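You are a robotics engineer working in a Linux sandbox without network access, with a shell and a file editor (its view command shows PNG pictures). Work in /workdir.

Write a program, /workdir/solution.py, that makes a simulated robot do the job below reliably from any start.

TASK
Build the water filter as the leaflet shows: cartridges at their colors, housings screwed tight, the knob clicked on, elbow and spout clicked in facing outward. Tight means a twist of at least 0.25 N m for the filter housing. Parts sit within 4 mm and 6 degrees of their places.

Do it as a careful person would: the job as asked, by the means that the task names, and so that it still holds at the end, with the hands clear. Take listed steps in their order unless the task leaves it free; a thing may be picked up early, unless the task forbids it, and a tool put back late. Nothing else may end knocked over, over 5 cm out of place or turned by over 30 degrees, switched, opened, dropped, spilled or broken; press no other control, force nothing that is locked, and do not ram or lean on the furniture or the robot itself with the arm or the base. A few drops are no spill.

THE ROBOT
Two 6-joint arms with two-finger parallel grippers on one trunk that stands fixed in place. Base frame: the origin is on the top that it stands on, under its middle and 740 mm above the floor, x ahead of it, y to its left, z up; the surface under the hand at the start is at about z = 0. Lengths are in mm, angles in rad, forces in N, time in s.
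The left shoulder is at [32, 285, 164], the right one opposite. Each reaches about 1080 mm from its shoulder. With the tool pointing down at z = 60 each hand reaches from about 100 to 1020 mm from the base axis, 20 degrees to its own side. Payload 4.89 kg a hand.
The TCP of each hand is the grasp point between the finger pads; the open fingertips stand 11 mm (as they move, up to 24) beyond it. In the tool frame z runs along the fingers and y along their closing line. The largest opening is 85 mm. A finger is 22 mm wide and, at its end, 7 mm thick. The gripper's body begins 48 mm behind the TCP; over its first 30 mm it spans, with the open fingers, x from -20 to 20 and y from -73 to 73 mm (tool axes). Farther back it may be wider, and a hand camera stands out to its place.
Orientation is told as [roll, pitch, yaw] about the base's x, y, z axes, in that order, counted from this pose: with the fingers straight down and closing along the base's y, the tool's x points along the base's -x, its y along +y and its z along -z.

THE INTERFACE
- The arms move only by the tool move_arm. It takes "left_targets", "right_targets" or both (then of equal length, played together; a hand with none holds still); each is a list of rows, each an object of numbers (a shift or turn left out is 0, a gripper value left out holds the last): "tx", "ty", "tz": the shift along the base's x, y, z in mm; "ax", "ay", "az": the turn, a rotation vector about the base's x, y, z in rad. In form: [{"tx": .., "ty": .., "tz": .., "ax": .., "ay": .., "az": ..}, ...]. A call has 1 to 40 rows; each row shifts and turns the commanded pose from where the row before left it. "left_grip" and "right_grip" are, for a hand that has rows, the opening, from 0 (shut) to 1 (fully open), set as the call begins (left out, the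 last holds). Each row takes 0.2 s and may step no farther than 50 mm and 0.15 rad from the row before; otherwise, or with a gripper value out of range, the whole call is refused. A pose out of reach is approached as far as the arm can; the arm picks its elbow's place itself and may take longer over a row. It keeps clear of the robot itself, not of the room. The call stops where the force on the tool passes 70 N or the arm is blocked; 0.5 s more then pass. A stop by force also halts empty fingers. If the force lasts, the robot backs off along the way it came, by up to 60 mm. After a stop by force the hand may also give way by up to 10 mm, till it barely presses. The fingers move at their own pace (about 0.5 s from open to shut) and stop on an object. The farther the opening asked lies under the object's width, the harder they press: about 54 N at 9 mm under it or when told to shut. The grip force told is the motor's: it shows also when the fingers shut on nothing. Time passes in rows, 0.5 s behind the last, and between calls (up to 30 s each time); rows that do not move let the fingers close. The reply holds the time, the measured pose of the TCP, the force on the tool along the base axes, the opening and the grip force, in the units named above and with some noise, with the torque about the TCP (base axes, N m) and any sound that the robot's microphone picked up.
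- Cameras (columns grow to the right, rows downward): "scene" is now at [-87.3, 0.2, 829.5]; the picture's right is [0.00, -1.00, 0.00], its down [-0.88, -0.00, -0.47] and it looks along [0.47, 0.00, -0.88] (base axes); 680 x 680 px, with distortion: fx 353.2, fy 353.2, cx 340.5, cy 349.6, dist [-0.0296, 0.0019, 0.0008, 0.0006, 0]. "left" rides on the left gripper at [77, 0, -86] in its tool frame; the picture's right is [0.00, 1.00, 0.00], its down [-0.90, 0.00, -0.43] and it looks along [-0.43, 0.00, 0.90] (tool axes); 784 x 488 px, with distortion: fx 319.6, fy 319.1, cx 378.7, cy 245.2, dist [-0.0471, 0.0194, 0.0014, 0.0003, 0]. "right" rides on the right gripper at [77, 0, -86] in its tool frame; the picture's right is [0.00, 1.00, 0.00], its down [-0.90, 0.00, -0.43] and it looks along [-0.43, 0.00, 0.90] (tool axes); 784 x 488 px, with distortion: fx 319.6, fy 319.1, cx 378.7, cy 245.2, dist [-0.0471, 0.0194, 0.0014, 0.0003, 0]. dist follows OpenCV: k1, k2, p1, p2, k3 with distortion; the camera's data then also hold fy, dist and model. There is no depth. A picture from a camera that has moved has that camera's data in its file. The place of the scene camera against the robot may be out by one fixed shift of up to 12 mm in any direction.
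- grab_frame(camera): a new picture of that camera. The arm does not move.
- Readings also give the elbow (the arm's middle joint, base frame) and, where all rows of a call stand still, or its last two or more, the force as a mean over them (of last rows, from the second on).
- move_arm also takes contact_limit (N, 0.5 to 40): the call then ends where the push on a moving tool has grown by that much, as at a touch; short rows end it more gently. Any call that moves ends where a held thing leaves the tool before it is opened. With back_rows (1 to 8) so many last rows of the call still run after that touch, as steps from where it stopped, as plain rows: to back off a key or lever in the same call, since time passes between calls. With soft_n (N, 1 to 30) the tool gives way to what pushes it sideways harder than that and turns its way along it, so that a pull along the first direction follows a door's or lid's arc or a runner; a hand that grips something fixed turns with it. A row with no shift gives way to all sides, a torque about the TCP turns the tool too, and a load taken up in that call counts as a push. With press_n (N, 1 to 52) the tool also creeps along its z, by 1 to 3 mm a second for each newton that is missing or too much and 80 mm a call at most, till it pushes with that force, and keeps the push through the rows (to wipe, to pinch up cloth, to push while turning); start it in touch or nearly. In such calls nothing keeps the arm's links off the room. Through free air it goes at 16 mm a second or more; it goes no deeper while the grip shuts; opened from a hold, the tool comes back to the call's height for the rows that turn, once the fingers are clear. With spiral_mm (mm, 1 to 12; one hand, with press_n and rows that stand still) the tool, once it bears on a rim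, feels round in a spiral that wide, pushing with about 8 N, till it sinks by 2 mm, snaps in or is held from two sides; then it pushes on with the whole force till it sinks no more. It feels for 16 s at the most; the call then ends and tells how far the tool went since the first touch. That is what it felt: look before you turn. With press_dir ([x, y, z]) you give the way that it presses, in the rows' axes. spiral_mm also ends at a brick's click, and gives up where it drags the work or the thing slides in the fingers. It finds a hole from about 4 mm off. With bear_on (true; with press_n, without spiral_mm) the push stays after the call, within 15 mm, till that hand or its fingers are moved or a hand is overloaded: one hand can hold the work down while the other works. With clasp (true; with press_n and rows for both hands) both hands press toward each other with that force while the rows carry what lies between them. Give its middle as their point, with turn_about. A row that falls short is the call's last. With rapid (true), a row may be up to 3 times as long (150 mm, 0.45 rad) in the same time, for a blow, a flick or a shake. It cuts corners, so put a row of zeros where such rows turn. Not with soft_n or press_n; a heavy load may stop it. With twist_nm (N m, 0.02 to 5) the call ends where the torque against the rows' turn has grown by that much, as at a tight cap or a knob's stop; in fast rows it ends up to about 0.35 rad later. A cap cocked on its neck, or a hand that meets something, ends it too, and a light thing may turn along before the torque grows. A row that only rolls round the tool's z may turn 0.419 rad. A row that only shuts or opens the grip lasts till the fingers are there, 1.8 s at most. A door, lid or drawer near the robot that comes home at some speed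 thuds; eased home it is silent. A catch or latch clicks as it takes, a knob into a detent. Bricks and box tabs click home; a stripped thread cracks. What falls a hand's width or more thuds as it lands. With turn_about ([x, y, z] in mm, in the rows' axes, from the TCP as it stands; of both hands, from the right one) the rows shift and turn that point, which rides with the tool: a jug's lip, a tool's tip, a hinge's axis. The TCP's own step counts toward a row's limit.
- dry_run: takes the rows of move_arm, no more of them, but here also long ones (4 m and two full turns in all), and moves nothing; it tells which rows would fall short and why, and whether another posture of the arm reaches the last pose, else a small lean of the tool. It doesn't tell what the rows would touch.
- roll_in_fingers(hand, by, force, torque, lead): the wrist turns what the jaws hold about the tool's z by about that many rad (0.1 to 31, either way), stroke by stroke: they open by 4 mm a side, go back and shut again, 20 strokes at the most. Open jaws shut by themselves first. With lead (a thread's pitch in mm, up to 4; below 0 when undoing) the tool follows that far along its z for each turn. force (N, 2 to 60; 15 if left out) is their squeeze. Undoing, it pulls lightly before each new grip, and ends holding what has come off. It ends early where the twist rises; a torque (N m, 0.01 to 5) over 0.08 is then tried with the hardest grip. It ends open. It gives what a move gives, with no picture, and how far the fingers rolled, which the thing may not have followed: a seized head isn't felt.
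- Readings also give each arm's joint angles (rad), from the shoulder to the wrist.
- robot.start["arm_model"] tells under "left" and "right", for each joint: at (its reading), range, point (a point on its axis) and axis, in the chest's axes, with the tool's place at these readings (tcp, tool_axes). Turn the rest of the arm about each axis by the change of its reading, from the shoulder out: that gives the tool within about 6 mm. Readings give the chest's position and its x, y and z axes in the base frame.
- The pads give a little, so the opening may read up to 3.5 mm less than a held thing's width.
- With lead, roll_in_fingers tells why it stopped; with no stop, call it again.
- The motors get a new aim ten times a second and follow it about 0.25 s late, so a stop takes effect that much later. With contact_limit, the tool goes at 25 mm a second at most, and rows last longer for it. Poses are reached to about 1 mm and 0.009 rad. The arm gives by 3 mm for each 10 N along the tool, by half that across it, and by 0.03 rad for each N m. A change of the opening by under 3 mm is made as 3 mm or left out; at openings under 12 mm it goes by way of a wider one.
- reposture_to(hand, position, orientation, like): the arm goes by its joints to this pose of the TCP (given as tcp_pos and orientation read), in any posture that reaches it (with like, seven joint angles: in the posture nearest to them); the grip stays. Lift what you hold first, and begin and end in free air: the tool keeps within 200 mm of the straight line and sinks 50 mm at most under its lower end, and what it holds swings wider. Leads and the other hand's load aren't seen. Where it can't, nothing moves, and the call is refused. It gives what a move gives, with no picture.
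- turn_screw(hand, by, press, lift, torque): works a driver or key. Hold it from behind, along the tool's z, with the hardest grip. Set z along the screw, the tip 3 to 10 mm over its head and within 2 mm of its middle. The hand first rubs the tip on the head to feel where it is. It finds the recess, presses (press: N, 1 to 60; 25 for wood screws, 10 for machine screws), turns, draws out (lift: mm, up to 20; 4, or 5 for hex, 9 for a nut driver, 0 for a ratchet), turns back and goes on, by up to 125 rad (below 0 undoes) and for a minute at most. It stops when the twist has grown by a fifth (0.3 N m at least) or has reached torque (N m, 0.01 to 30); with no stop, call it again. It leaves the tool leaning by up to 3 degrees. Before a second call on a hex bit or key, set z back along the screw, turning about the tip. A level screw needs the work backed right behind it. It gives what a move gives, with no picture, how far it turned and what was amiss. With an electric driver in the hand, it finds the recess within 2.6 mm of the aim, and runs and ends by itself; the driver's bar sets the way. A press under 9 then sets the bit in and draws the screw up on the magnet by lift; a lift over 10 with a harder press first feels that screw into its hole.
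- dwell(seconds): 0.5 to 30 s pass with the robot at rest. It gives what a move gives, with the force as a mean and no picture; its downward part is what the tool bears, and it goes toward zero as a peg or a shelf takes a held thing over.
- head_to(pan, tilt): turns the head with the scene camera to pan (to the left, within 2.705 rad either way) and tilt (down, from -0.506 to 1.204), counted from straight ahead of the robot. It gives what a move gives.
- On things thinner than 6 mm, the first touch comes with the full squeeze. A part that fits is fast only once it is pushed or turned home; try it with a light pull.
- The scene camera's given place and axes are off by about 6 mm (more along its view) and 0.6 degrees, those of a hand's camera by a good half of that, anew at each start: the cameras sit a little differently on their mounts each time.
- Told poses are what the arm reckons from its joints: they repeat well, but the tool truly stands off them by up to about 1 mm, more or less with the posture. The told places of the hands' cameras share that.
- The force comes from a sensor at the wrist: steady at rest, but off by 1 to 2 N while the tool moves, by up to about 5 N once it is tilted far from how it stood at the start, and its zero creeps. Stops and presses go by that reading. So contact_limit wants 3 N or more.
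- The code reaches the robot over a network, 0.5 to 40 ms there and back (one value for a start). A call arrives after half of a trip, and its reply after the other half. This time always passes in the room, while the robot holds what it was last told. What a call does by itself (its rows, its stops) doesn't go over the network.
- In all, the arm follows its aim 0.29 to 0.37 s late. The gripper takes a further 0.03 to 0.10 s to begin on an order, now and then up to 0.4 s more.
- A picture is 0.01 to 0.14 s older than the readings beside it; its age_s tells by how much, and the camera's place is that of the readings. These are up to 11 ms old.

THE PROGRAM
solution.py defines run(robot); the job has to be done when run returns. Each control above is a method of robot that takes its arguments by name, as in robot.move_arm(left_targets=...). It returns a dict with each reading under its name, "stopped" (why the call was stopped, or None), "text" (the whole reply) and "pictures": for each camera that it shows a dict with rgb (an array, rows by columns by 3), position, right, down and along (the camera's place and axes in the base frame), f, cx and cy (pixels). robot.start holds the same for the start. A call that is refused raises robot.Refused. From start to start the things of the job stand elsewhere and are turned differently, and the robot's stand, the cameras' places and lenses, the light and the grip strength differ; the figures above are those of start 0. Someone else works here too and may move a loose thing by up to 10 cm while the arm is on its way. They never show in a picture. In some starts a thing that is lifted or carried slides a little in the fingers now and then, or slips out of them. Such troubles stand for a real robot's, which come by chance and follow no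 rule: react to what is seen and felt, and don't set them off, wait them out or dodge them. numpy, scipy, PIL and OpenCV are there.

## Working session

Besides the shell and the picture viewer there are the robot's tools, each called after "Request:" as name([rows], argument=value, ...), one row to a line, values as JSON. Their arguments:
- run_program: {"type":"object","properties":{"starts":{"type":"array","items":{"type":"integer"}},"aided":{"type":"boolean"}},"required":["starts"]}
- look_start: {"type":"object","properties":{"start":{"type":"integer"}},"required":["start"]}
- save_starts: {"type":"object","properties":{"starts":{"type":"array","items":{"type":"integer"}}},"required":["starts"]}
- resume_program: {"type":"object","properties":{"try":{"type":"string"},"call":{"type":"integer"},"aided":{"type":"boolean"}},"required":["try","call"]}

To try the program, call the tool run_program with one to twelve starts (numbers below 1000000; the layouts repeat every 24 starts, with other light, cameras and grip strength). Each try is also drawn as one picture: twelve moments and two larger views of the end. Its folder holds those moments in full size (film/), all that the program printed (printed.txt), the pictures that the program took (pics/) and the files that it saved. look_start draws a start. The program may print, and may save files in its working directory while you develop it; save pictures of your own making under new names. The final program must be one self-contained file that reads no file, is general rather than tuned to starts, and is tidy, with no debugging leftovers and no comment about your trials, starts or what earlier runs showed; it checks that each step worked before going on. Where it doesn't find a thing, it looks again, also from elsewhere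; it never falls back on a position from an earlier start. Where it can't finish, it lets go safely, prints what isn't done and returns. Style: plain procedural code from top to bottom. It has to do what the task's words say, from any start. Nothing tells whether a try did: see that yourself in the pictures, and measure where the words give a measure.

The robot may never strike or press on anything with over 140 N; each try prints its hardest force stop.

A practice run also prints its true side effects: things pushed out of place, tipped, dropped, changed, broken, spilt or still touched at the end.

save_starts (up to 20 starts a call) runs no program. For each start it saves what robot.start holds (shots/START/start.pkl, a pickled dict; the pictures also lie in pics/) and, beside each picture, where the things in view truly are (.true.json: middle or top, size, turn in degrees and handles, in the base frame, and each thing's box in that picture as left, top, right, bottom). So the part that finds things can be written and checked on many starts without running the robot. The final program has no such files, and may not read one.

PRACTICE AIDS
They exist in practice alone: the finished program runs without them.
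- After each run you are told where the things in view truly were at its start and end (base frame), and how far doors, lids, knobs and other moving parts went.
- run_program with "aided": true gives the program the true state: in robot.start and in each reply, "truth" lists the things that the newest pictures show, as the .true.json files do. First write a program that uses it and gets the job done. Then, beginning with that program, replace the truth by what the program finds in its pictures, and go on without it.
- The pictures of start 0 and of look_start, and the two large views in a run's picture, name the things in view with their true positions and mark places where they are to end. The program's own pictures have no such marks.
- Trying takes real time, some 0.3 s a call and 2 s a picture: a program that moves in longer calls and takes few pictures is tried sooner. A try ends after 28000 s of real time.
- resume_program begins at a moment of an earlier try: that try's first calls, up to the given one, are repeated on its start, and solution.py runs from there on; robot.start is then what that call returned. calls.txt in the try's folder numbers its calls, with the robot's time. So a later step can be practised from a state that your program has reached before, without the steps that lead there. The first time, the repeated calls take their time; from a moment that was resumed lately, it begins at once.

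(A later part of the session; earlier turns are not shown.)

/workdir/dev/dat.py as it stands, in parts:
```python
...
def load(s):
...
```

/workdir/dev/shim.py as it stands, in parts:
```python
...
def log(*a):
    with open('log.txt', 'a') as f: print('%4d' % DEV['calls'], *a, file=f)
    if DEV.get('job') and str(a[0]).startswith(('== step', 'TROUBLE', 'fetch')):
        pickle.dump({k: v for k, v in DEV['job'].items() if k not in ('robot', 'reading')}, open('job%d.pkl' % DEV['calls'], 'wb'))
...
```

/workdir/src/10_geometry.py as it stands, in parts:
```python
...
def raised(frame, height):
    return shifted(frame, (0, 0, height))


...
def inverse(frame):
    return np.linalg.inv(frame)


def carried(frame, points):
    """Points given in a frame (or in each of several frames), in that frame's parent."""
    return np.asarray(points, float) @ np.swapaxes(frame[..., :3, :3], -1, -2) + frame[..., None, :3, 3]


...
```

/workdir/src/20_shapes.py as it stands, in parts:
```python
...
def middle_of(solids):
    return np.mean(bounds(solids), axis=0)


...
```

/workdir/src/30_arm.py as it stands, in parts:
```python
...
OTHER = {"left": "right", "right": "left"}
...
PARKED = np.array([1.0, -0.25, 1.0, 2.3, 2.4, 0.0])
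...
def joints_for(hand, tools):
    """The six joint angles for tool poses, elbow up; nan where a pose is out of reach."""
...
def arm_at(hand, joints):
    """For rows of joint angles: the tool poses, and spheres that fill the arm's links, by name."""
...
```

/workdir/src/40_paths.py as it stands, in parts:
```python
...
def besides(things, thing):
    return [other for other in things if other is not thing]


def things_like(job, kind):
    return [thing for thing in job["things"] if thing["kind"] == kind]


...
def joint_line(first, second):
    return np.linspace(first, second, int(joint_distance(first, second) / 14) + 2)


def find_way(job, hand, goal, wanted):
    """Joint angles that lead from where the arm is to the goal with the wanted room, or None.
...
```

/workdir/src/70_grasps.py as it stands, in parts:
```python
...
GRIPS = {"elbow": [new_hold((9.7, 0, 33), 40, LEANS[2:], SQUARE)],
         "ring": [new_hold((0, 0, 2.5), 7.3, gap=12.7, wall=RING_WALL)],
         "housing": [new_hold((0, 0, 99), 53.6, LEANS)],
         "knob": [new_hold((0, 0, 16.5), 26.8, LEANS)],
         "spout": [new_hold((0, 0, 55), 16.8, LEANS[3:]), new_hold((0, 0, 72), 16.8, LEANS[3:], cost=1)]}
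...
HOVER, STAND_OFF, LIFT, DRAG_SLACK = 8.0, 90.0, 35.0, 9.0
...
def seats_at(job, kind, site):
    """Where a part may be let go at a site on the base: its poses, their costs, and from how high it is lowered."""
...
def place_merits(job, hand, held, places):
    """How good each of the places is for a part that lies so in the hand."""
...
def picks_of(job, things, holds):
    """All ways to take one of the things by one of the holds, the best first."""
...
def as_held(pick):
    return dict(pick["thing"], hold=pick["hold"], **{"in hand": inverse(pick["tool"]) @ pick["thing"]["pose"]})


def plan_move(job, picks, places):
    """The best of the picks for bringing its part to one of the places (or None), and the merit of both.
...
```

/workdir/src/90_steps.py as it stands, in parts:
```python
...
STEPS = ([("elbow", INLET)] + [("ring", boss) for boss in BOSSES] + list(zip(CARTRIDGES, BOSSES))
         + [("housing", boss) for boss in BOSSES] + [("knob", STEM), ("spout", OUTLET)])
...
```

Request:
run_program(starts=[48,50,51,57,58,60,62,65], aided=true)

```text
start 48: the program ran to its end; ended at 1044 s after 333 calls; force stops 0; side effects: wf housing0 on the floor; picture: runs/053_start48/film.png
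truly, at the start (base frame, mm): water filter base middle [177.0, -10.0, 33.0], turned 89.0 degrees; seal ring middle [281.0, -266.0, 15.0], turned -80.0 degrees; white filter cartridge middle [358.0, 122.0, 45.0], turned 51.0 degrees; seal ring middle [296.0, -349.0, 15.0], turned -80.0 degrees; black filter cartridge middle [404.0, 474.0, 45.0], turned -133.0 degrees; seal ring middle [311.0, -432.0, 15.0], turned -80.0 degrees; green filter cartridge middle [172.0, 278.0, 45.0], turned 60.0 degrees; filter housing middle [364.0, 257.0, 28.0], turned 39.0 degrees; filter housing middle [272.0, 393.0, 28.0], turned 173.0 degrees; filter housing middle [604.0, 307.0, 28.0], turned -35.0 degrees; inlet elbow middle [431.0, -217.0, 9.0], turned -32.0 degrees; flow knob middle [354.0, -124.0, 11.0], turned -126.0 degrees; filter spout middle [533.0, -439.0, 10.0], turned -20.0 degrees; spout holder middle [457.0, -389.0, 11.0], turned -79.0 degrees; water filter leaflet middle [594.0, 10.0, 133.0], turned -87.0 degrees; seal rest middle [296.0, -349.0, 6.0], turned -80.0 degrees
truly, at the end (base frame, mm): water filter base middle [177.0, -10.0, 33.0], turned 89.0 degrees; seal ring middle [281.0, -266.0, 15.0], turned -80.0 degrees; white filter cartridge middle [358.0, 122.0, 45.0], turned 51.0 degrees; seal ring middle [296.0, -349.0, 15.0], turned -80.0 degrees; black filter cartridge middle [404.0, 474.0, 45.0], turned -133.0 degrees; seal ring middle [311.0, -432.0, 15.0], turned -80.0 degrees; green filter cartridge middle [172.0, 278.0, 45.0], turned 60.0 degrees; filter housing middle [322.0, 300.0, 28.0], turned -22.0 degrees; filter housing middle [458.0, 387.0, 27.0], turned 136.0 degrees; inlet elbow middle [431.0, -217.0, 9.0], turned -32.0 degrees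; flow knob middle [354.0, -124.0, 11.0], turned -126.0 degrees; filter spout middle [533.0, -439.0, 10.0], turned -20.0 degrees
Trouble: the right arm was stopped on its way. Looking again.
Trouble: not found: housing. Looking again.
Trouble: not found: housing. Looking again.
Trouble: not found: housing. Looking again.
Trouble: not found: housing. Looking again.
Trouble: not found: housing. Looking again.
Trouble: not found: housing. Looking again.
Trouble: not found: housing. Looking again.
Not done: elbow, ring, ring, ring, white cartridge, black cartridge, green cartridge, housing, housing, housing, knob, spout

start 50: the program ran to its end; ended at 2805 s after 1071 calls; force stops 0; side effects: wf housing2 on the floor; picture: runs/053_start50/film.png
truly, at the start (base frame, mm): water filter base middle [316.0, 82.0, 33.0], turned -48.0 degrees; seal ring middle [178.0, -195.0, 15.0], turned -67.0 degrees; seal ring middle [211.0, -273.0, 15.0], turned -67.0 degrees; seal ring middle [244.0, -350.0, 15.0], turned -67.0 degrees; green filter cartridge middle [297.0, 487.0, 45.0], turned 95.0 degrees; filter housing middle [344.0, 357.0, 57.0], turned -63.0 degrees; filter housing middle [476.0, 509.0, 28.0], turned 177.0 degrees; filter housing middle [479.0, 339.0, 28.0], turned -11.0 degrees; inlet elbow middle [430.0, -142.0, 9.0], turned 87.0 degrees; flow knob middle [341.0, -228.0, 11.0], turned 8.0 degrees; filter spout middle [432.0, -405.0, 10.0], turned -46.0 degrees; water filter leaflet middle [627.0, 50.0, 133.0], turned -94.0 degrees; spout holder middle [447.0, -245.0, 11.0], turned -90.0 degrees
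truly, at the end (base frame, mm): water filter base middle [313.0, 83.0, 33.0], turned -48.0 degrees; white filter cartridge middle [245.0, 157.0, 95.0], turned 74.0 degrees; black filter cartridge middle [306.0, 91.0, 95.0], turned -123.0 degrees; seal ring middle [367.0, 25.0, 33.0], turned 66.0 degrees; green filter cartridge middle [367.0, 24.0, 95.0], turned 87.0 degrees; filter housing middle [245.0, 157.0, 92.0], turned 120.0 degrees; filter housing middle [306.0, 91.0, 92.0], turned 35.0 degrees; filter housing middle [-1085.0, -1171.0, -713.0], turned 74.0 degrees; inlet elbow middle [198.0, 210.0, 55.0], turned -48.0 degrees; flow knob middle [341.0, -228.0, 11.0], turned 8.0 degrees; filter spout middle [432.0, -405.0, 10.0], turned -46.0 degrees
Trouble: the right arm was stopped on its way. Looking again.
Trouble: the ring does not come up. Looking again.
Trouble: the left arm was stopped on its way. Looking again.
Trouble: the left arm was stopped on its way. Looking again.
Trouble: the left arm was stopped on its way. Looking again.
Trouble: the left arm was stopped on its way. Looking again.
Trouble: not found: housing. Looking again.
Trouble: not found: housing. Looking again.
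Trouble: not found: housing. Looking again.
Trouble: not found: housing. Looking again.
Trouble: not found: housing. Looking again.
Trouble: not found: housing. Looking again.
Trouble: not found: housing. Looking again.
Trouble: not found: housing. Looking again.
Trouble: not found: housing. Looking again.
Trouble: not found: housing. Looking again.
Trouble: not found: housing. Looking again.
Trouble: not found: housing. Looking again.
Trouble: not found: housing. Looking again.
Not done: green cartridge, housing, knob, spout

start 51: the program ran to its end; ended at 1815 s after 775 calls; force stops 0; side effects: none; picture: runs/053_start51/film.png
truly, at the start (base frame, mm): water filter base middle [310.0, -38.0, 33.0], turned -13.0 degrees; seal ring middle [255.0, -232.0, 15.0], turned -109.0 degrees; white filter cartridge middle [350.0, 123.0, 45.0], turned 75.0 degrees; seal ring middle [227.0, -312.0, 15.0], turned -109.0 degrees; green filter cartridge middle [249.0, 273.0, 45.0], turned 140.0 degrees; filter housing middle [446.0, 92.0, 28.0], turned -64.0 degrees; filter housing middle [488.0, 394.0, 28.0], turned 79.0 degrees; filter housing middle [374.0, 264.0, 28.0], turned -54.0 degrees; inlet elbow middle [391.0, -194.0, 9.0], turned 168.0 degrees; flow knob middle [330.0, -304.0, 11.0], turned -8.0 degrees; filter spout middle [396.0, -334.0, 10.0], turned 4.0 degrees; water filter leaflet middle [627.0, -34.0, 133.0], turned -89.0 degrees; spout holder middle [432.0, -288.0, 11.0], turned -70.0 degrees
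truly, at the end (base frame, mm): water filter base middle [309.0, -37.0, 33.0], turned -13.0 degrees; white filter cartridge middle [211.0, -14.0, 95.0], turned 91.0 degrees; black filter cartridge middle [298.0, -34.0, 95.0], turned 52.0 degrees; green filter cartridge middle [386.0, -55.0, 95.0], turned 3.0 degrees; filter housing middle [386.0, -55.0, 92.0], turned -4.0 degrees; filter housing middle [299.0, -34.0, 92.0], turned -95.0 degrees; filter housing middle [211.0, -14.0, 92.0], turned 58.0 degrees; inlet elbow middle [142.0, 3.0, 55.0], turned -13.0 degrees; flow knob middle [451.0, -97.0, 41.0], turned -3.0 degrees; filter spout middle [489.0, -55.0, 113.0], turned -14.0 degrees
Trouble: the right arm was stopped on its way. Looking again.
Trouble: the right arm was stopped on its way. Looking again.
Trouble: the left arm was stopped on its way. Looking again.
Trouble: the right arm was stopped on its way. Looking again.
The filter is built.

start 57: the program ran to its end; ended at 2538 s after 978 calls; force stops 0; side effects: none; picture: runs/053_start57/film.png
truly, at the start (base frame, mm): water filter base middle [307.0, 6.0, 33.0], turned -27.0 degrees; seal ring middle [269.0, -214.0, 15.0], turned -107.0 degrees; white filter cartridge middle [351.0, 250.0, 45.0], turned 30.0 degrees; seal ring middle [245.0, -295.0, 15.0], turned -107.0 degrees; black filter cartridge middle [332.0, 447.0, 45.0], turned 112.0 degrees; seal ring middle [221.0, -376.0, 15.0], turned -107.0 degrees; green filter cartridge middle [250.0, 423.0, 45.0], turned -23.0 degrees; filter housing middle [455.0, 218.0, 28.0], turned 165.0 degrees; filter housing middle [346.0, 375.0, 57.0], turned -87.0 degrees; filter housing middle [468.0, 374.0, 28.0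], turned -30.0 degrees; inlet elbow middle [500.0, -320.0, 9.0], turned 35.0 degrees; flow knob middle [396.0, -181.0, 11.0], turned 65.0 degrees; filter spout middle [402.0, -453.0, 10.0], turned -77.0 degrees; water filter leaflet middle [610.0, -52.0, 133.0], turned -89.0 degrees; spout holder middle [386.0, -356.0, 11.0], turned -76.0 degrees; seal rest middle [245.0, -295.0, 6.0], turned -107.0 degrees
truly, at the end (base frame, mm): water filter base middle [307.0, 7.0, 33.0], turned -27.0 degrees; white filter cartridge middle [218.0, 53.0, 95.0], turned -33.0 degrees; seal ring middle [299.0, 11.0, 32.0], turned -63.0 degrees; black filter cartridge middle [298.0, 11.0, 95.0], turned 140.0 degrees; green filter cartridge middle [378.0, -30.0, 95.0], turned 15.0 degrees; filter housing middle [298.0, 12.0, 92.0], turned -164.0 degrees; filter housing middle [218.0, 53.0, 92.0], turned 40.0 degrees; filter housing middle [378.0, -30.0, 92.0], turned -138.0 degrees; inlet elbow middle [155.0, 85.0, 55.0], turned -27.0 degrees; flow knob middle [430.0, -86.0, 41.0], turned 68.0 degrees; filter spout middle [478.0, -54.0, 113.0], turned -28.0 degrees
Trouble: the fingers missed the spout. Looking again.
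Trouble: the right arm was stopped on its way. Looking again.
Trouble: the left arm was stopped on its way. Looking again.
Trouble: the left arm was stopped on its way. Looking again.
Trouble: the left arm was stopped on its way. Looking again.
Trouble: the housing has slipped out. Looking again.
Trouble: there is no way to take the housing. Looking again.
Trouble: the housing has slipped out. Looking again.
The filter is built.

start 58: the program ran to its end; ended at 2840 s after 1074 calls; force stops 0; side effects: none; picture: runs/053_start58/film.png
truly, at the start (base frame, mm): water filter base middle [252.0, 68.0, 33.0], turned -122.0 degrees; seal ring middle [205.0, -182.0, 15.0], turned -97.0 degrees; white filter cartridge middle [184.0, 335.0, 45.0], turned -46.0 degrees; seal ring middle [195.0, -266.0, 15.0], turned -97.0 degrees; black filter cartridge middle [341.0, 522.0, 45.0], turned -4.0 degrees; seal ring middle [186.0, -349.0, 15.0], turned -97.0 degrees; green filter cartridge middle [312.0, 350.0, 45.0], turned -176.0 degrees; filter housing middle [407.0, 367.0, 57.0], turned -89.0 degrees; filter housing middle [371.0, 444.0, 57.0], turned -89.0 degrees; filter housing middle [500.0, 414.0, 28.0], turned -77.0 degrees; inlet elbow middle [470.0, -265.0, 9.0], turned 74.0 degrees; flow knob middle [477.0, -35.0, 11.0], turned -90.0 degrees; filter spout middle [382.0, -247.0, 10.0], turned -178.0 degrees; water filter leaflet middle [641.0, 90.0, 133.0], turned -90.0 degrees; spout holder middle [353.0, -278.0, 11.0], turned -99.0 degrees
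truly, at the end (base frame, mm): water filter base middle [250.0, 68.0, 33.0], turned -121.0 degrees; white filter cartridge middle [302.0, 154.0, 95.0], turned -13.0 degrees; black filter cartridge middle [256.0, 78.0, 95.0], turned -133.0 degrees; green filter cartridge middle [209.0, 1.0, 95.0], turned -129.0 degrees; filter housing middle [303.0, 154.0, 92.0], turned 125.0 degrees; filter housing middle [256.0, 77.0, 92.0], turned -82.0 degrees; filter housing middle [209.0, 0.0, 92.0], turned 5.0 degrees; inlet elbow middle [340.0, 214.0, 55.0], turned -123.0 degrees; flow knob middle [149.0, -48.0, 41.0], turned 31.0 degrees; filter spout middle [177.0, -98.0, 113.0], turned -121.0 degrees
Trouble: the right arm was stopped on its way. Looking again.
Trouble: the left arm was stopped on its way. Looking again.
Trouble: the left arm was stopped on its way. Looking again.
Trouble: the left arm was stopped on its way. Looking again.
Trouble: there is no way to take the housing. Looking again.
Trouble: there is no way to take the housing. Looking again.
The filter is built.

start 60: the program ran to its end; ended at 2372 s after 922 calls; force stops 0; side effects: none; picture: runs/053_start60/film.png
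truly, at the start (base frame, mm): water filter base middle [280.0, 139.0, 33.0], turned 35.0 degrees; seal ring middle [207.0, -160.0, 15.0], turned -127.0 degrees; seal ring middle [156.0, -227.0, 15.0], turned -127.0 degrees; seal ring middle [104.0, -294.0, 15.0], turned -127.0 degrees; filter housing middle [319.0, 359.0, 28.0], turned -11.0 degrees; filter housing middle [371.0, 466.0, 57.0], turned -80.0 degrees; filter housing middle [435.0, 364.0, 28.0], turned 96.0 degrees; inlet elbow middle [642.0, -122.0, 9.0], turned -78.0 degrees; flow knob middle [442.0, -129.0, 11.0], turned 71.0 degrees; filter spout middle [454.0, -334.0, 10.0], turned 74.0 degrees; water filter leaflet middle [614.0, 134.0, 133.0], turned -81.0 degrees; spout holder middle [466.0, -248.0, 11.0], turned -104.0 degrees
truly, at the end (base frame, mm): water filter base middle [282.0, 139.0, 33.0], turned 36.0 degrees; white filter cartridge middle [201.0, 80.0, 95.0], turned -134.0 degrees; seal ring middle [274.0, 134.0, 32.0], turned 12.0 degrees; black filter cartridge middle [274.0, 133.0, 95.0], turned 21.0 degrees; green filter cartridge middle [347.0, 186.0, 95.0], turned -99.0 degrees; filter housing middle [200.0, 81.0, 92.0], turned -177.0 degrees; filter housing middle [347.0, 186.0, 92.0], turned 73.0 degrees; filter housing middle [274.0, 133.0, 92.0], turned -59.0 degrees; inlet elbow middle [143.0, 39.0, 55.0], turned 36.0 degrees; flow knob middle [420.0, 207.0, 41.0], turned 172.0 degrees; filter spout middle [414.0, 264.0, 113.0], turned 36.0 degrees
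Trouble: the right arm was stopped on its way. Looking again.
Trouble: the right arm was stopped on its way. Looking again.
Trouble: the right arm was stopped on its way. Looking again.
Trouble: the left arm was stopped on its way. Looking again.
Trouble: the left arm was stopped on its way. Looking again.
Trouble: the left arm was stopped on its way. Looking again.
The filter is built.

start 62: the program ran to its end; ended at 1691 s after 670 calls; force stops 0; side effects: wf housing0 on the floor; picture: runs/053_start62/film.png
truly, at the start (base frame, mm): water filter base middle [332.0, 28.0, 33.0], turned 18.0 degrees; seal ring middle [349.0, -219.0, 15.0], turned -119.0 degrees; white filter cartridge middle [209.0, 194.0, 45.0], turned -127.0 degrees; seal ring middle [308.0, -293.0, 15.0], turned -119.0 degrees; black filter cartridge middle [370.0, 330.0, 45.0], turned -81.0 degrees; seal ring middle [268.0, -367.0, 15.0], turned -119.0 degrees; green filter cartridge middle [219.0, 397.0, 45.0], turned -5.0 degrees; filter housing middle [463.0, 249.0, 28.0], turned 4.0 degrees; filter housing middle [365.0, 439.0, 57.0], turned -78.0 degrees; filter housing middle [498.0, 416.0, 28.0], turned -105.0 degrees; inlet elbow middle [535.0, -250.0, 9.0], turned 133.0 degrees; flow knob middle [487.0, -115.0, 11.0], turned -23.0 degrees; filter spout middle [487.0, -406.0, 10.0], turned -44.0 degrees; spout holder middle [447.0, -295.0, 11.0], turned -90.0 degrees; water filter leaflet middle [641.0, 40.0, 133.0], turned -90.0 degrees; seal rest middle [308.0, -293.0, 6.0], turned -119.0 degrees
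truly, at the end (base frame, mm): water filter base middle [332.0, 28.0, 33.0], turned 17.0 degrees; white filter cartridge middle [236.0, -2.0, 95.0], turned 29.0 degrees; seal ring middle [322.0, 26.0, 33.0], turned 111.0 degrees; black filter cartridge middle [323.0, 24.0, 95.0], turned 123.0 degrees; seal ring middle [408.0, 51.0, 33.0], turned -87.0 degrees; green filter cartridge middle [409.0, 52.0, 95.0], turned 129.0 degrees; filter housing middle [237.0, -2.0, 92.0], turned -4.0 degrees; filter housing middle [461.0, 207.0, 28.0], turned -127.0 degrees; inlet elbow middle [169.0, -23.0, 55.0], turned 17.0 degrees; flow knob middle [487.0, -115.0, 11.0], turned -23.0 degrees; filter spout middle [487.0, -406.0, 10.0], turned -44.0 degrees
Trouble: the right arm was stopped on its way. Looking again.
Trouble: the left arm was stopped on its way. Looking again.
Trouble: not found: housing. Looking again.
Trouble: not found: housing. Looking again.
Trouble: not found: housing. Looking again.
Trouble: not found: housing. Looking again.
Trouble: not found: housing. Looking again.
Trouble: not found: housing. Looking again.
Trouble: not found: housing. Looking again.
Not done: housing, housing, knob, spout

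start 65: the program ran to its end; ended at 2334 s after 942 calls; force stops 0; side effects: none; picture: runs/053_start65/film.png
truly, at the start (base frame, mm): water filter base middle [293.0, -4.0, 33.0], turned -7.0 degrees; seal ring middle [195.0, -196.0, 15.0], turned -82.0 degrees; white filter cartridge middle [149.0, 120.0, 45.0], turned 116.0 degrees; seal ring middle [207.0, -280.0, 15.0], turned -82.0 degrees; black filter cartridge middle [403.0, 467.0, 45.0], turned 73.0 degrees; green filter cartridge middle [243.0, 269.0, 45.0], turned -44.0 degrees; filter housing middle [361.0, 160.0, 28.0], turned 98.0 degrees; filter housing middle [351.0, 279.0, 57.0], turned -97.0 degrees; filter housing middle [507.0, 278.0, 28.0], turned 110.0 degrees; inlet elbow middle [416.0, -424.0, 9.0], turned 146.0 degrees; flow knob middle [294.0, -354.0, 11.0], turned -49.0 degrees; filter spout middle [427.0, -505.0, 10.0], turned -139.0 degrees; water filter leaflet middle [608.0, -67.0, 133.0], turned -87.0 degrees; spout holder middle [447.0, -345.0, 11.0], turned -90.0 degrees
truly, at the end (base frame, mm): water filter base middle [290.0, -2.0, 33.0], turned -7.0 degrees; white filter cartridge middle [190.0, 11.0, 95.0], turned 178.0 degrees; black filter cartridge middle [280.0, -1.0, 95.0], turned 175.0 degrees; green filter cartridge middle [369.0, -13.0, 95.0], turned 134.0 degrees; filter housing middle [369.0, -13.0, 92.0], turned -103.0 degrees; filter housing middle [191.0, 10.0, 92.0], turned -141.0 degrees; filter housing middle [280.0, -1.0, 92.0], turned 137.0 degrees; inlet elbow middle [120.0, 20.0, 55.0], turned -7.0 degrees; flow knob middle [437.0, -48.0, 41.0], turned 149.0 degrees; filter spout middle [472.0, -2.0, 113.0],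 turned -7.0 degrees
Trouble: the right arm was stopped on its way. Looking again.
Trouble: the right arm was stopped on its way. Looking again.
Trouble: the fingers missed the ring. Looking again.
Trouble: the right arm finds no clear way. Looking again.
Trouble: the right arm was stopped on its way. Looking again.
Trouble: the right arm was stopped on its way. Looking again.
Trouble: the spout does not come up. Looking again.
The filter is built.
```

```bash
cd /workdir; for r in runs/047* runs/053*; do grep -E "DROP|survey|TROUBLE|fetch" $r/log.txt | sed 's/np.float64//g; s/array//g' | awk -v r=${r#runs/} '/fetch/{f=$0} /DROP (housing|.*cartridge)|left the tool|slipped out/{print r, substr(f,6,75); print "     ", substr($0,1,60), substr($0,length($0)-22); w=1; next} w&&/survey/{print "         ", substr($0,1,170); w=0}'; done
```

```text
047_start26 fetch housing left [343.83 357.37  -0.07] lie [-0. -0. -1.] merit 8.4
       351 DROP housing [347.9 330.4 177.5] ing [347.9 330.4 177.5]
           375 survey [] [('housing', ([326., 271.,  27.]), (-0.01), False)]
047_start44 fetch black cartridge left [235.13 463.58  -0.17] lie [-0.34 -0.   -0.94] m
       278 DROP black cartridge [340.2 130.4 189. ] dge [340.2 130.4 189. ]
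           302 survey [] [('black cartridge', ([225., 228.,  19.]), (-0.0), False)]
047_start44 fetch housing left [389.4  304.42  27.76] lie [-0.93 -0.   -0.36] merit 7.8
       438 DROP housing [430.1 207.2 196. ] ing [430.1 207.2 196. ]
           464 survey [] [('housing', ([393., 154.,  27.]), (-0.01), False)]
047_start46 fetch housing left [570.71 318.22  27.98] lie [ 1.  0. -0.] merit 5.8
       567 DROP housing [547.9 313.9 256.7] ing [547.9 313.9 256.7]
           593 survey [] [('housing', ([253., 453.,  27.]), (-0.01), False)]
047_start47 fetch housing left [440.72 499.35  27.85] lie [-0.93 -0.   -0.36] merit 8.3
       400 DROP housing [388.8   1.3 295.6] ing [388.8   1.3 295.6]
           426 survey [] [('housing', ([378.,  73.,  47.]), (-0.39), True)]
047_start56 fetch housing left [507.93 330.83  27.85] lie [-0.97 -0.    0.23] merit 7.1
        42 DROP housing [592.  293.9 250.6] ing [592.  293.9 250.6]
            72 survey [] [('housing', ([536., 292.,  27.]), (-0.01), False), ('housing', ([708., 329.,  32.]), (0.09), True)]
047_start56 fetch green cartridge left [314.78 336.39  -0.13] lie [-0. -0. -1.] merit 8
       365 DROP green cartridge [281.6 -76.8 254.2] dge [281.6 -76.8 254.2]
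           388 survey [] [('green cartridge', ([ 371., -199.,   19.]), (-0.0), False)]
053_start48 fetch housing right [330.12 386.92  27.92] lie [-0.97 -0.    0.23] merit 6.
        61 DROP housing [588.4 112.7 374.5] ing [588.4 112.7 374.5]
           120 survey ['housing'] [('housing', ([322., 300.,  27.]), (-0.01), False), ('housing', ([459., 387.,  27.]), (-0.01), False)]
053_start50 fetch ring left [ 210.23 -273.93   12.06] lie [ 0.  0. -1.] merit 7.1
       170 TROUBLE the ring does not come up | stopped in row 6 (l  [ 201.6 -251.7   60.2]
           193 survey [] [('ring', ([ 209., -272.,   14.]), (1.0), False)]
053_start50 fetch black cartridge left [215.11 461.15  -0.08] lie [-0.34 -0.   -0.94] m
       347 DROP black cartridge [342.5 160.4 209. ] dge [342.5 160.4 209. ]
           373 survey [] [('black cartridge', ([430., 244.,  19.]), (0.0), False)]
053_start50 fetch green cartridge left [298.38 487.9   -0.13] lie [ 0.  0. -1.] merit 8
       402 TROUBLE the left arm was stopped on its way | stopped i one [389.4 450.  194.6]
           420 survey [] [('green cartridge', ([359., 557.,  19.]), (-0.0), False)]
053_start50 fetch housing left [421.73 349.81  27.87] lie [-0.93 -0.   -0.36] merit 7.9
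       642 DROP housing [431.8  61.  305.5] ing [431.8  61.  305.5]
           674 survey ['housing'] []
053_start51 fetch white cartridge left [349.86 122.07  -0.06] lie [ 0.  0. -1.] merit 7
       297 DROP white cartridge [337.4 100.2 126.7] dge [337.4 100.2 126.7]
           321 survey [] [('white cartridge', ([338., 101.,  45.]), (1.0), False)]
053_start57 fetch housing left [346.77 374.48   0.14] lie [ 0. -0. -1.] merit 8.4
       439 TROUBLE the left arm was stopped on its way | stopped i one [347.6 246.6 225.9]
           462 survey [] [('housing', ([344., 388.,  27.]), (-0.01), False)]
053_start57 fetch housing left [418.36 402.63  27.94] lie [-0.84 -0.   -0.54] merit 7.5
       472 DROP housing [369.7 179.8 251.8] ing [369.7 179.8 251.8]
           502 survey [] [('housing', ([470., 283.,  27.]), (-0.01), False), ('housing', ([488., 130.,  27.]), (-0.01), False)]
053_start57 fetch housing left [354.33 333.93  27.88] lie [-0.93 -0.   -0.36] merit 7.9
       512 TROUBLE the housing has slipped out | None [222.5  58.4 one [222.5  58.4 284.6]
           535 survey [] [('housing', ([348., 387.,  27.]), (-0.01), False)]
053_start57 fetch housing left [463.91 143.4   27.95] lie [-1. -0. -0.] merit 6.7
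       767 TROUBLE the housing has slipped out | None [473.6 293.3 one [473.6 293.3  90.4]
           792 survey [] [('housing', ([469.,  92.,  27.]), (-0.01), False)]
053_start58 fetch green cartridge left [312.8  349.82  -0.14] lie [-0. -0. -1.] merit 8
       337 DROP green cartridge [254.4   0.5 233.9] dge [254.4   0.5 233.9]
           360 survey [] [('green cartridge', ([331., -51.,  19.]), (-0.0), False)]
053_start58 fetch housing left [370.52 444.21  -0.23] lie [-0.  0. -1.] merit 8.6
       389 DROP housing [400.2 375.4 267.3] ing [400.2 375.4 267.3]
           443 survey [] [('housing', ([168., 511.,  27.]), (-0.01), False), ('housing', ([720., 386.,  27.]), (-0.01), False)]
053_start60 fetch ring right [ 299.7  -280.38    0.05] lie [ 0. -0. -1.] merit 9.3
       241 TROUBLE the right arm was stopped on its way | stopped   [ 331.9 -177.1   91. ]
           266 survey [] [('ring', ([ 330., -223.,    2.]), (1.0), False)]
053_start60 fetch white cartridge left [191.11 371.8    0.  ] lie [-0.56 -0.   -0.83] m
       363 DROP white cartridge [230.6 156.  166.1] dge [230.6 156.  166.1]
           395 survey [] [('housing', ([325., 391.,  27.]), (-0.01), False), ('white cartridge', ([232., 369.,  19.]), (-0.0), False)]
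053_start60 fetch housing left [370.3  465.82  -0.19] lie [-0.  0. -1.] merit 8.6
       499 DROP housing [412.  428.8 255.8] ing [412.  428.8 255.8]
           516 survey [] [('housing', ([375., 573.,  27.]), (-0.02), True)]
053_start62 fetch housing left [513.77 470.61  27.92] lie [-0.84 -0.   -0.54] merit 7.6
       432 DROP housing [434.6 180.6 302.8] ing [434.6 180.6 302.8]
           478 survey ['housing'] [('housing', ([461., 207.,  27.]), (-0.01), False)]
053_start65 fetch spout right [ 500.81 -389.72   14.74] lie [-0.01 -1.    0.08] merit 3
       866 TROUBLE the spout does not come up | stopped in row 6 (  [ 467.1 -235.4   50.8]
           890 survey [] [('spout', ([ 464., -311.,   10.]), (-0.08), False)]
```

```bash
cd /workdir; for r in 053_start57 053_start58 053_start65; do echo == $r; grep -E "TROUBLE|DROP|survey|nudge|drag|aside|shift|count in|fetch|no way" runs/$r/log.txt | sed 's/np.float64//g; s/array//g; s/ lie \[[^]]*\]//' | cut -c1-135 | awk '/fetch/{f=$0; next} {if(f){print f; f=""}; print}'; done; grep -h upright runs/053*/log.txt | awk '{print $NF}' | sort -n | head -12 | tr '\n' ' '
```

```text
== 053_start57
  33 survey [] []
  33 shift spout -inf
  33 fetch spout right [ 473.99 -409.94   14.71] merit 3.8
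  41 TROUBLE the fingers missed the spout | None [ 331.1 -476.6   32.1]
  72 survey [] [('ring', ([ 245., -295.,   14.]), (1.0), False), ('spout', ([ 403., -456.,   10.]), (-0.08), False)]
  72 shift spout -inf
  72 fetch spout right [ 474.91 -410.13   14.71] merit 2.5
  81 DROP spout [246.1 141.7 290.3]
  82 TROUBLE the right arm was stopped on its way | None [225.1 182.5 234.7]
 104 survey [] [('spout', ([284.,  99.,  27.]), (-0.31), True)]
 104 put aside spout
 104 fetch spout left [202.59  93.17  49.09] merit 5.6
 140 survey [] [('spout', ([207., -99.,  10.]), (-0.08), False)]
 216 fetch ring left [ 243.43 -295.38   12.14] merit 7.1
 227 DROP ring [ 274.2 -210.8   98.3]
 228 TROUBLE the left arm was stopped on its way | None [ 284.  -170.5  112.4]
 253 survey [] [('ring', ([ 279., -228.,   12.]), (0.91), True)]
 253 put aside ring
 253 fetch ring right [ 277.12 -229.37   11.55] merit 6.1
 292 survey [] [('ring', ([200., 281.,   3.]), (1.0), False)]
 430 fetch housing left [346.77 374.48   0.14] merit 8.4
 439 TROUBLE the left arm was stopped on its way | stopped in row 5 (left hand): the held thing left the tool; the commanded pose is no
 462 survey [] [('housing', ([344., 388.,  27.]), (-0.01), False)]
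 462 fetch housing left [418.36 402.63  27.94] merit 7.5
 472 DROP housing [369.7 179.8 251.8]
 473 TROUBLE the left arm was stopped on its way | None [331.2 142.  259.5]
 502 survey [] [('housing', ([470., 283.,  27.]), (-0.01), False), ('housing', ([488., 130.,  27.]), (-0.01), False)]
 502 fetch housing left [354.33 333.93  27.88] merit 7.9
 512 TROUBLE the housing has slipped out | None [222.5  58.4 284.6]
 535 survey [] [('housing', ([348., 387.,  27.]), (-0.01), False)]
 621 fetch housing left [524.93 268.99  27.86] merit 7.7
 712 TROUBLE there is no way to take the housing | None [298.1  11.7 235.7]
 728 survey [] []
 728 nudge housing left [485.27 130.63  27.17] [517.36 208.91  32.35] [-21.45 -52.81   0.  ] [ 0.  0. -1.]
 758 survey [] [('housing', ([472.,  87.,  27.]), (-0.01), False)]
 758 count in green cartridge
 758 shift housing -inf
 758 fetch housing left [463.91 143.4   27.95] merit 6.7
 767 TROUBLE the housing has slipped out | None [473.6 293.3  90.4]
 792 survey [] [('housing', ([469.,  92.,  27.]), (-0.01), False)]
 792 shift housing -inf
== 053_start58
  33 survey [] []
  33 shift spout -inf
  33 fetch spout right [ 413.58 -326.23   14.7 ] merit 5.6
  43 DROP spout [ 539.8 -366.5  106.6]
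  44 TROUBLE the right arm was stopped on its way | None [ 548.1 -374.9   99.5]
  73 survey [] [('ring', ([ 195., -266.,   14.]), (1.0), False), ('spout', ([ 534., -416.,   10.]), (-0.08), False)]
 153 fetch ring left [ 195.01 -265.71   12.02] merit 7.2
 166 DROP ring [ 250.5 -139.5  114. ]
 167 TROUBLE the left arm was stopped on its way | None [270.2 -63.  134.5]
 189 survey [] [('ring', ([ 246., -151.,    3.]), (1.0), False)]
 326 fetch green cartridge left [312.8  349.82  -0.14] merit 8.3
 337 DROP green cartridge [254.4   0.5 233.9]
 338 TROUBLE the left arm was stopped on its way | None [224.9  -1.  204. ]
 360 survey [] [('green cartridge', ([331., -51.,  19.]), (-0.0), False)]
 379 fetch housing left [370.52 444.21  -0.23] merit 8.6
 389 DROP housing [400.2 375.4 267.3]
 390 TROUBLE the left arm was stopped on its way | None [397.8 346.  269.6]
 443 survey [] [('housing', ([168., 511.,  27.]), (-0.01), False), ('housing', ([720., 386.,  27.]), (-0.01), False)]
 443 fetch housing left [407.05 366.93  -0.18] merit 8.4
 537 TROUBLE there is no way to take the housing | None [304.8 155.  236.3]
 562 survey [] [('housing', ([729., 417.,  66.]), (0.9), True)]
 562 nudge housing left [167.13 511.06  27.16] [109.98 571.85  14.15] [ 39.18 -41.4    0.  ] [-0.41 -0.39 -0.83]
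 613 survey [] [('housing', ([201., 477.,  27.]), (-0.01), False)]
 613 nudge housing left [719.94 382.76  27.22] [727.26 381.69  51.94] [-44.97   1.59   0.  ] [ 0.56 -0.02 -0.83]
 643 survey [] [('housing', ([699., 383.,  27.]), (-0.01), False)]
 643 nudge housing left [200.69 476.91  27.2 ] [145.67 539.64  14.19] [ 37.72 -42.73   0.  ] [-0.42 -0.37 -0.83]
 672 survey [] [('housing', ([232., 443.,  27.]), (-0.01), False)]
 672 shift housing -inf
 690 fetch housing left [379.77 380.23  27.9 ] merit 6.7
 781 TROUBLE there is no way to take the housing | None [254.8  77.7 231.5]
 797 survey [] []
 797 nudge housing left [699.24 383.41  27.31] [700.3  463.04  33.44] [ -0.49 -37.     0.  ] [ 0.3  -0.   -0.96]
 827 survey [] [('housing', ([696., 359.,  27.]), (-0.01), False)]
 827 nudge housing left [695.33 358.75  27.26] [652.32 287.3   14.25] [19.18 31.64  0.  ] [ 0.19 -0.76 -0.62]
 858 survey [] [('housing', ([692., 365.,  27.]), (-0.01), False)]
 858 nudge housing left [704.18 365.43  26.29] [710.76 360.39  51.31] [-40.6  19.4   0. ] [ 0.27 -0.13 -0.96]
 890 survey [] [('housing', ([683., 385.,  27.]), (-0.01), False)]
 890 shift housing -inf
== 053_start65
  33 survey [] []
  33 fetch elbow right [ 395.53 -437.18   10.98] merit 7.2
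  43 DROP elbow [269.1 -78.9 170.2]
  44 TROUBLE the right arm was stopped on its way | None [227.5 -34.7 145.8]
  73 survey [] [('ring', ([ 207., -279.,   14.]), (1.0), False), ('elbow', ([139.,  -6.,  49.]), (-0.98), np.True_)]
  73 nudge elbow right [141.25  -7.89  39.73] [159.12  25.54  43.74] [-18.03 -54.07   0.  ] [ 0.26  0.13 -0.96]
 108 survey [] [('ring', ([ 207., -279.,   15.]), (1.0), False), ('elbow', ([ 117., -117.,    9.]), (0.0), False)]
 148 fetch ring right [ 194.84 -195.9    12.09] merit 8.3
 161 DROP ring [ 204.2 -138.6   93.6]
 162 TROUBLE the right arm was stopped on its way | None [ 208.8 -119.8  102.3]
 185 survey [] [('ring', ([ 196., -163.,    9.]), (0.96), True)]
 185 put aside ring
 189 fetch ring right [ 195.13 -164.08    5.74] merit 4.2
 230 survey [] [('ring', ([ 340., -199.,    3.]), (1.0), False)]
 230 fetch ring right [ 339.51 -199.43    0.03] merit 9.1
 238 TROUBLE the fingers missed the ring | None [ 360.  -190.4   25. ]
 240 TROUBLE the right arm finds no clear way | None [ 359.9 -190.5   54.4]
 267 survey [] [('ring', ([ 258., -229.,    2.]), (1.0), False)]
 720 fetch knob right [ 293.7  -353.25   -0.05] merit 8.0
 730 DROP knob [461.3 -67.1 119.8]
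 731 TROUBLE the right arm was stopped on its way | None [440.3 -46.8 111.1]
 755 survey [] [('knob', ([458., -64.,  39.]), (1.0), np.True_)]
 755 put aside knob
 755 fetch knob right [458.23 -64.06  29.31] merit 5.0
 791 survey [] [('knob', ([361., 180.,  11.]), (1.0), False)]
 823 fetch spout right [ 500.98 -546.5    14.74] merit 7.6
 833 DROP spout [ 484.9 -326.6  131.9]
 834 TROUBLE the right arm was stopped on its way | None [ 468.9 -290.9  162.6]
 857 survey [] [('spout', ([ 474., -309.,   10.]), (-0.09), False)]
 857 shift spout -inf
 857 fetch spout right [ 500.81 -389.72   14.74] merit 3.7
 866 TROUBLE the spout does not come up | stopped in row 6 (right hand): the held thing left the tool; the commanded pose is now the me
 890 survey [] [('spout', ([ 464., -311.,   10.]), (-0.08), False)]
 890 shift spout -inf
0.15 0.38 0.45 0.47 0.47 0.47 0.49 0.49 0.49 0.5 0.52 0.52 
```

```bash
cd /workdir; grep -B3 "missed the spout" runs/053_start57/log.txt | cut -c1-150; cat > dev/e4.py <<'E'
exec(open('/workdir/dev/rp.py').read())
import re
joints_now=lambda job,hand: job['J'][hand]
out=[]
for R in sorted(glob.glob('/workdir/runs/046*'))[:6]:
    for l in open(R+'/log.txt'):
        m=re.match(r'\s*(\d+) == step (\d+) (housing|white cartridge)',l)
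        if not m: continue
        job=pickle.load(open(R+'/job%s.pkl'%m[1],'rb'));job['base']=things_like(job,'base')[0];job.setdefault('misses',[]);job.setdefault('surveys',1)
        for t in job['things']: t.setdefault('leans',False)
        kind,site=STEPS[int(m[2])];seats=seats_at(job,kind,site)
        pick=plan_move(job,picks_of(job,things_like(job,kind),GRIPS[kind]),seats)[0]
        if not pick: continue
        h=pick['hand'];held=as_held(pick);job['held']={'left':None,'right':None};job['held'][h]=held;job['things']=besides(job['things'],pick['thing']);job['opening'][h]=pick['hold']['width']
        place=seats['poses'][np.argmax(place_merits(job,h,held,seats))]
        job['J']={h:joints_for(h,raised(pick['tool'],LIFT)),OTHER[h]:PARKED}
        goal=joints_for(h,raised(place,seats['rise']+globals().get('OVER',LIFT))@inverse(held['in hand']));t0=time.time()
        for w in 28,14,5:
            way=find_way(job,h,goal,w)
            if way is not None: break
        if way is None: print('none');continue
        J=np.vstack([joint_line(a,b) for a,b in zip(way,way[1:])]);z=carried(arm_at(h,J)[0]@held['in hand'],middle_of(held['solids']))[:,0,2]
        out.append((len(J)*14,z.max(),np.sqrt((z**2).mean()),np.sum(z>200)*14,time.time()-t0,w));print(R[-2:],kind,np.array(out[-1]).round(),flush=True)
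print(np.mean(out,axis=0))
E
python3 dev/e4.py | tail -26
```

```text
  38   locate spout True 0.67 4249 0.48
  40   feel [-0.06  0.43  1.17] [-0.5, -0.1, 0.3] 
  41   closed spout 0.0 41.8
  41 TROUBLE the fingers missed the spout | None [ 331.1 -476.6   32.1]
29 white cartridge [700. 153. 117.   0.   0.  28.]
29 housing [686. 241. 196. 392.   0.  28.]
29 housing [826. 225. 167. 154.   0.  28.]
29 housing [728. 200. 167.  28.   0.  28.]
36 white cartridge [686. 155. 134.   0.   0.  28.]
36 housing [994. 369. 282. 854.   0.  28.]
36 housing [1386.  398.  248.  854.    0.   28.]
36 housing [742. 229. 175. 210.   0.  28.]
36 housing [770. 234. 180. 252.   0.  28.]
37 white cartridge [686. 153. 127.   0.   0.  28.]
37 housing [994. 189. 146.   0.   0.  28.]
37 housing [546. 252. 151. 140.   0.  28.]
37 housing [798. 199. 174.   0.   0.  28.]
38 white cartridge [476. 153. 126.   0.   0.  28.]
38 housing [980. 240. 188. 490.   0.  28.]
38 housing [1120.  207.  156.   98.    0.   28.]
38 housing [672. 226. 172. 154.   0.  28.]
39 white cartridge [490. 154. 120.   0.   0.  28.]
39 housing [1120.  226.  182.  308.    0.   28.]
39 housing [756. 185. 154.   0.   0.  28.]
39 housing [994. 302. 198. 476.   0.  28.]
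40 white cartridge [756. 210. 170. 112.   0.  28.]
40 housing [770. 188. 156.   0.   0.  28.]
40 housing [546. 194. 161.   0.   0.  28.]
40 housing [840. 213. 168. 154.   0.  28.]
[802.48 219.8  168.68 187.04   0.14  28.  ]
```

```bash
cd /workdir && wc -l src/*.py
```

```text
    96 src/10_geometry.py
   173 src/20_shapes.py
   108 src/30_arm.py
   253 src/40_paths.py
   143 src/50_edges.py
   332 src/55_search.py
   309 src/60_looking.py
   314 src/70_grasps.py
   225 src/80_handling.py
   302 src/90_steps.py
  2255 total
```

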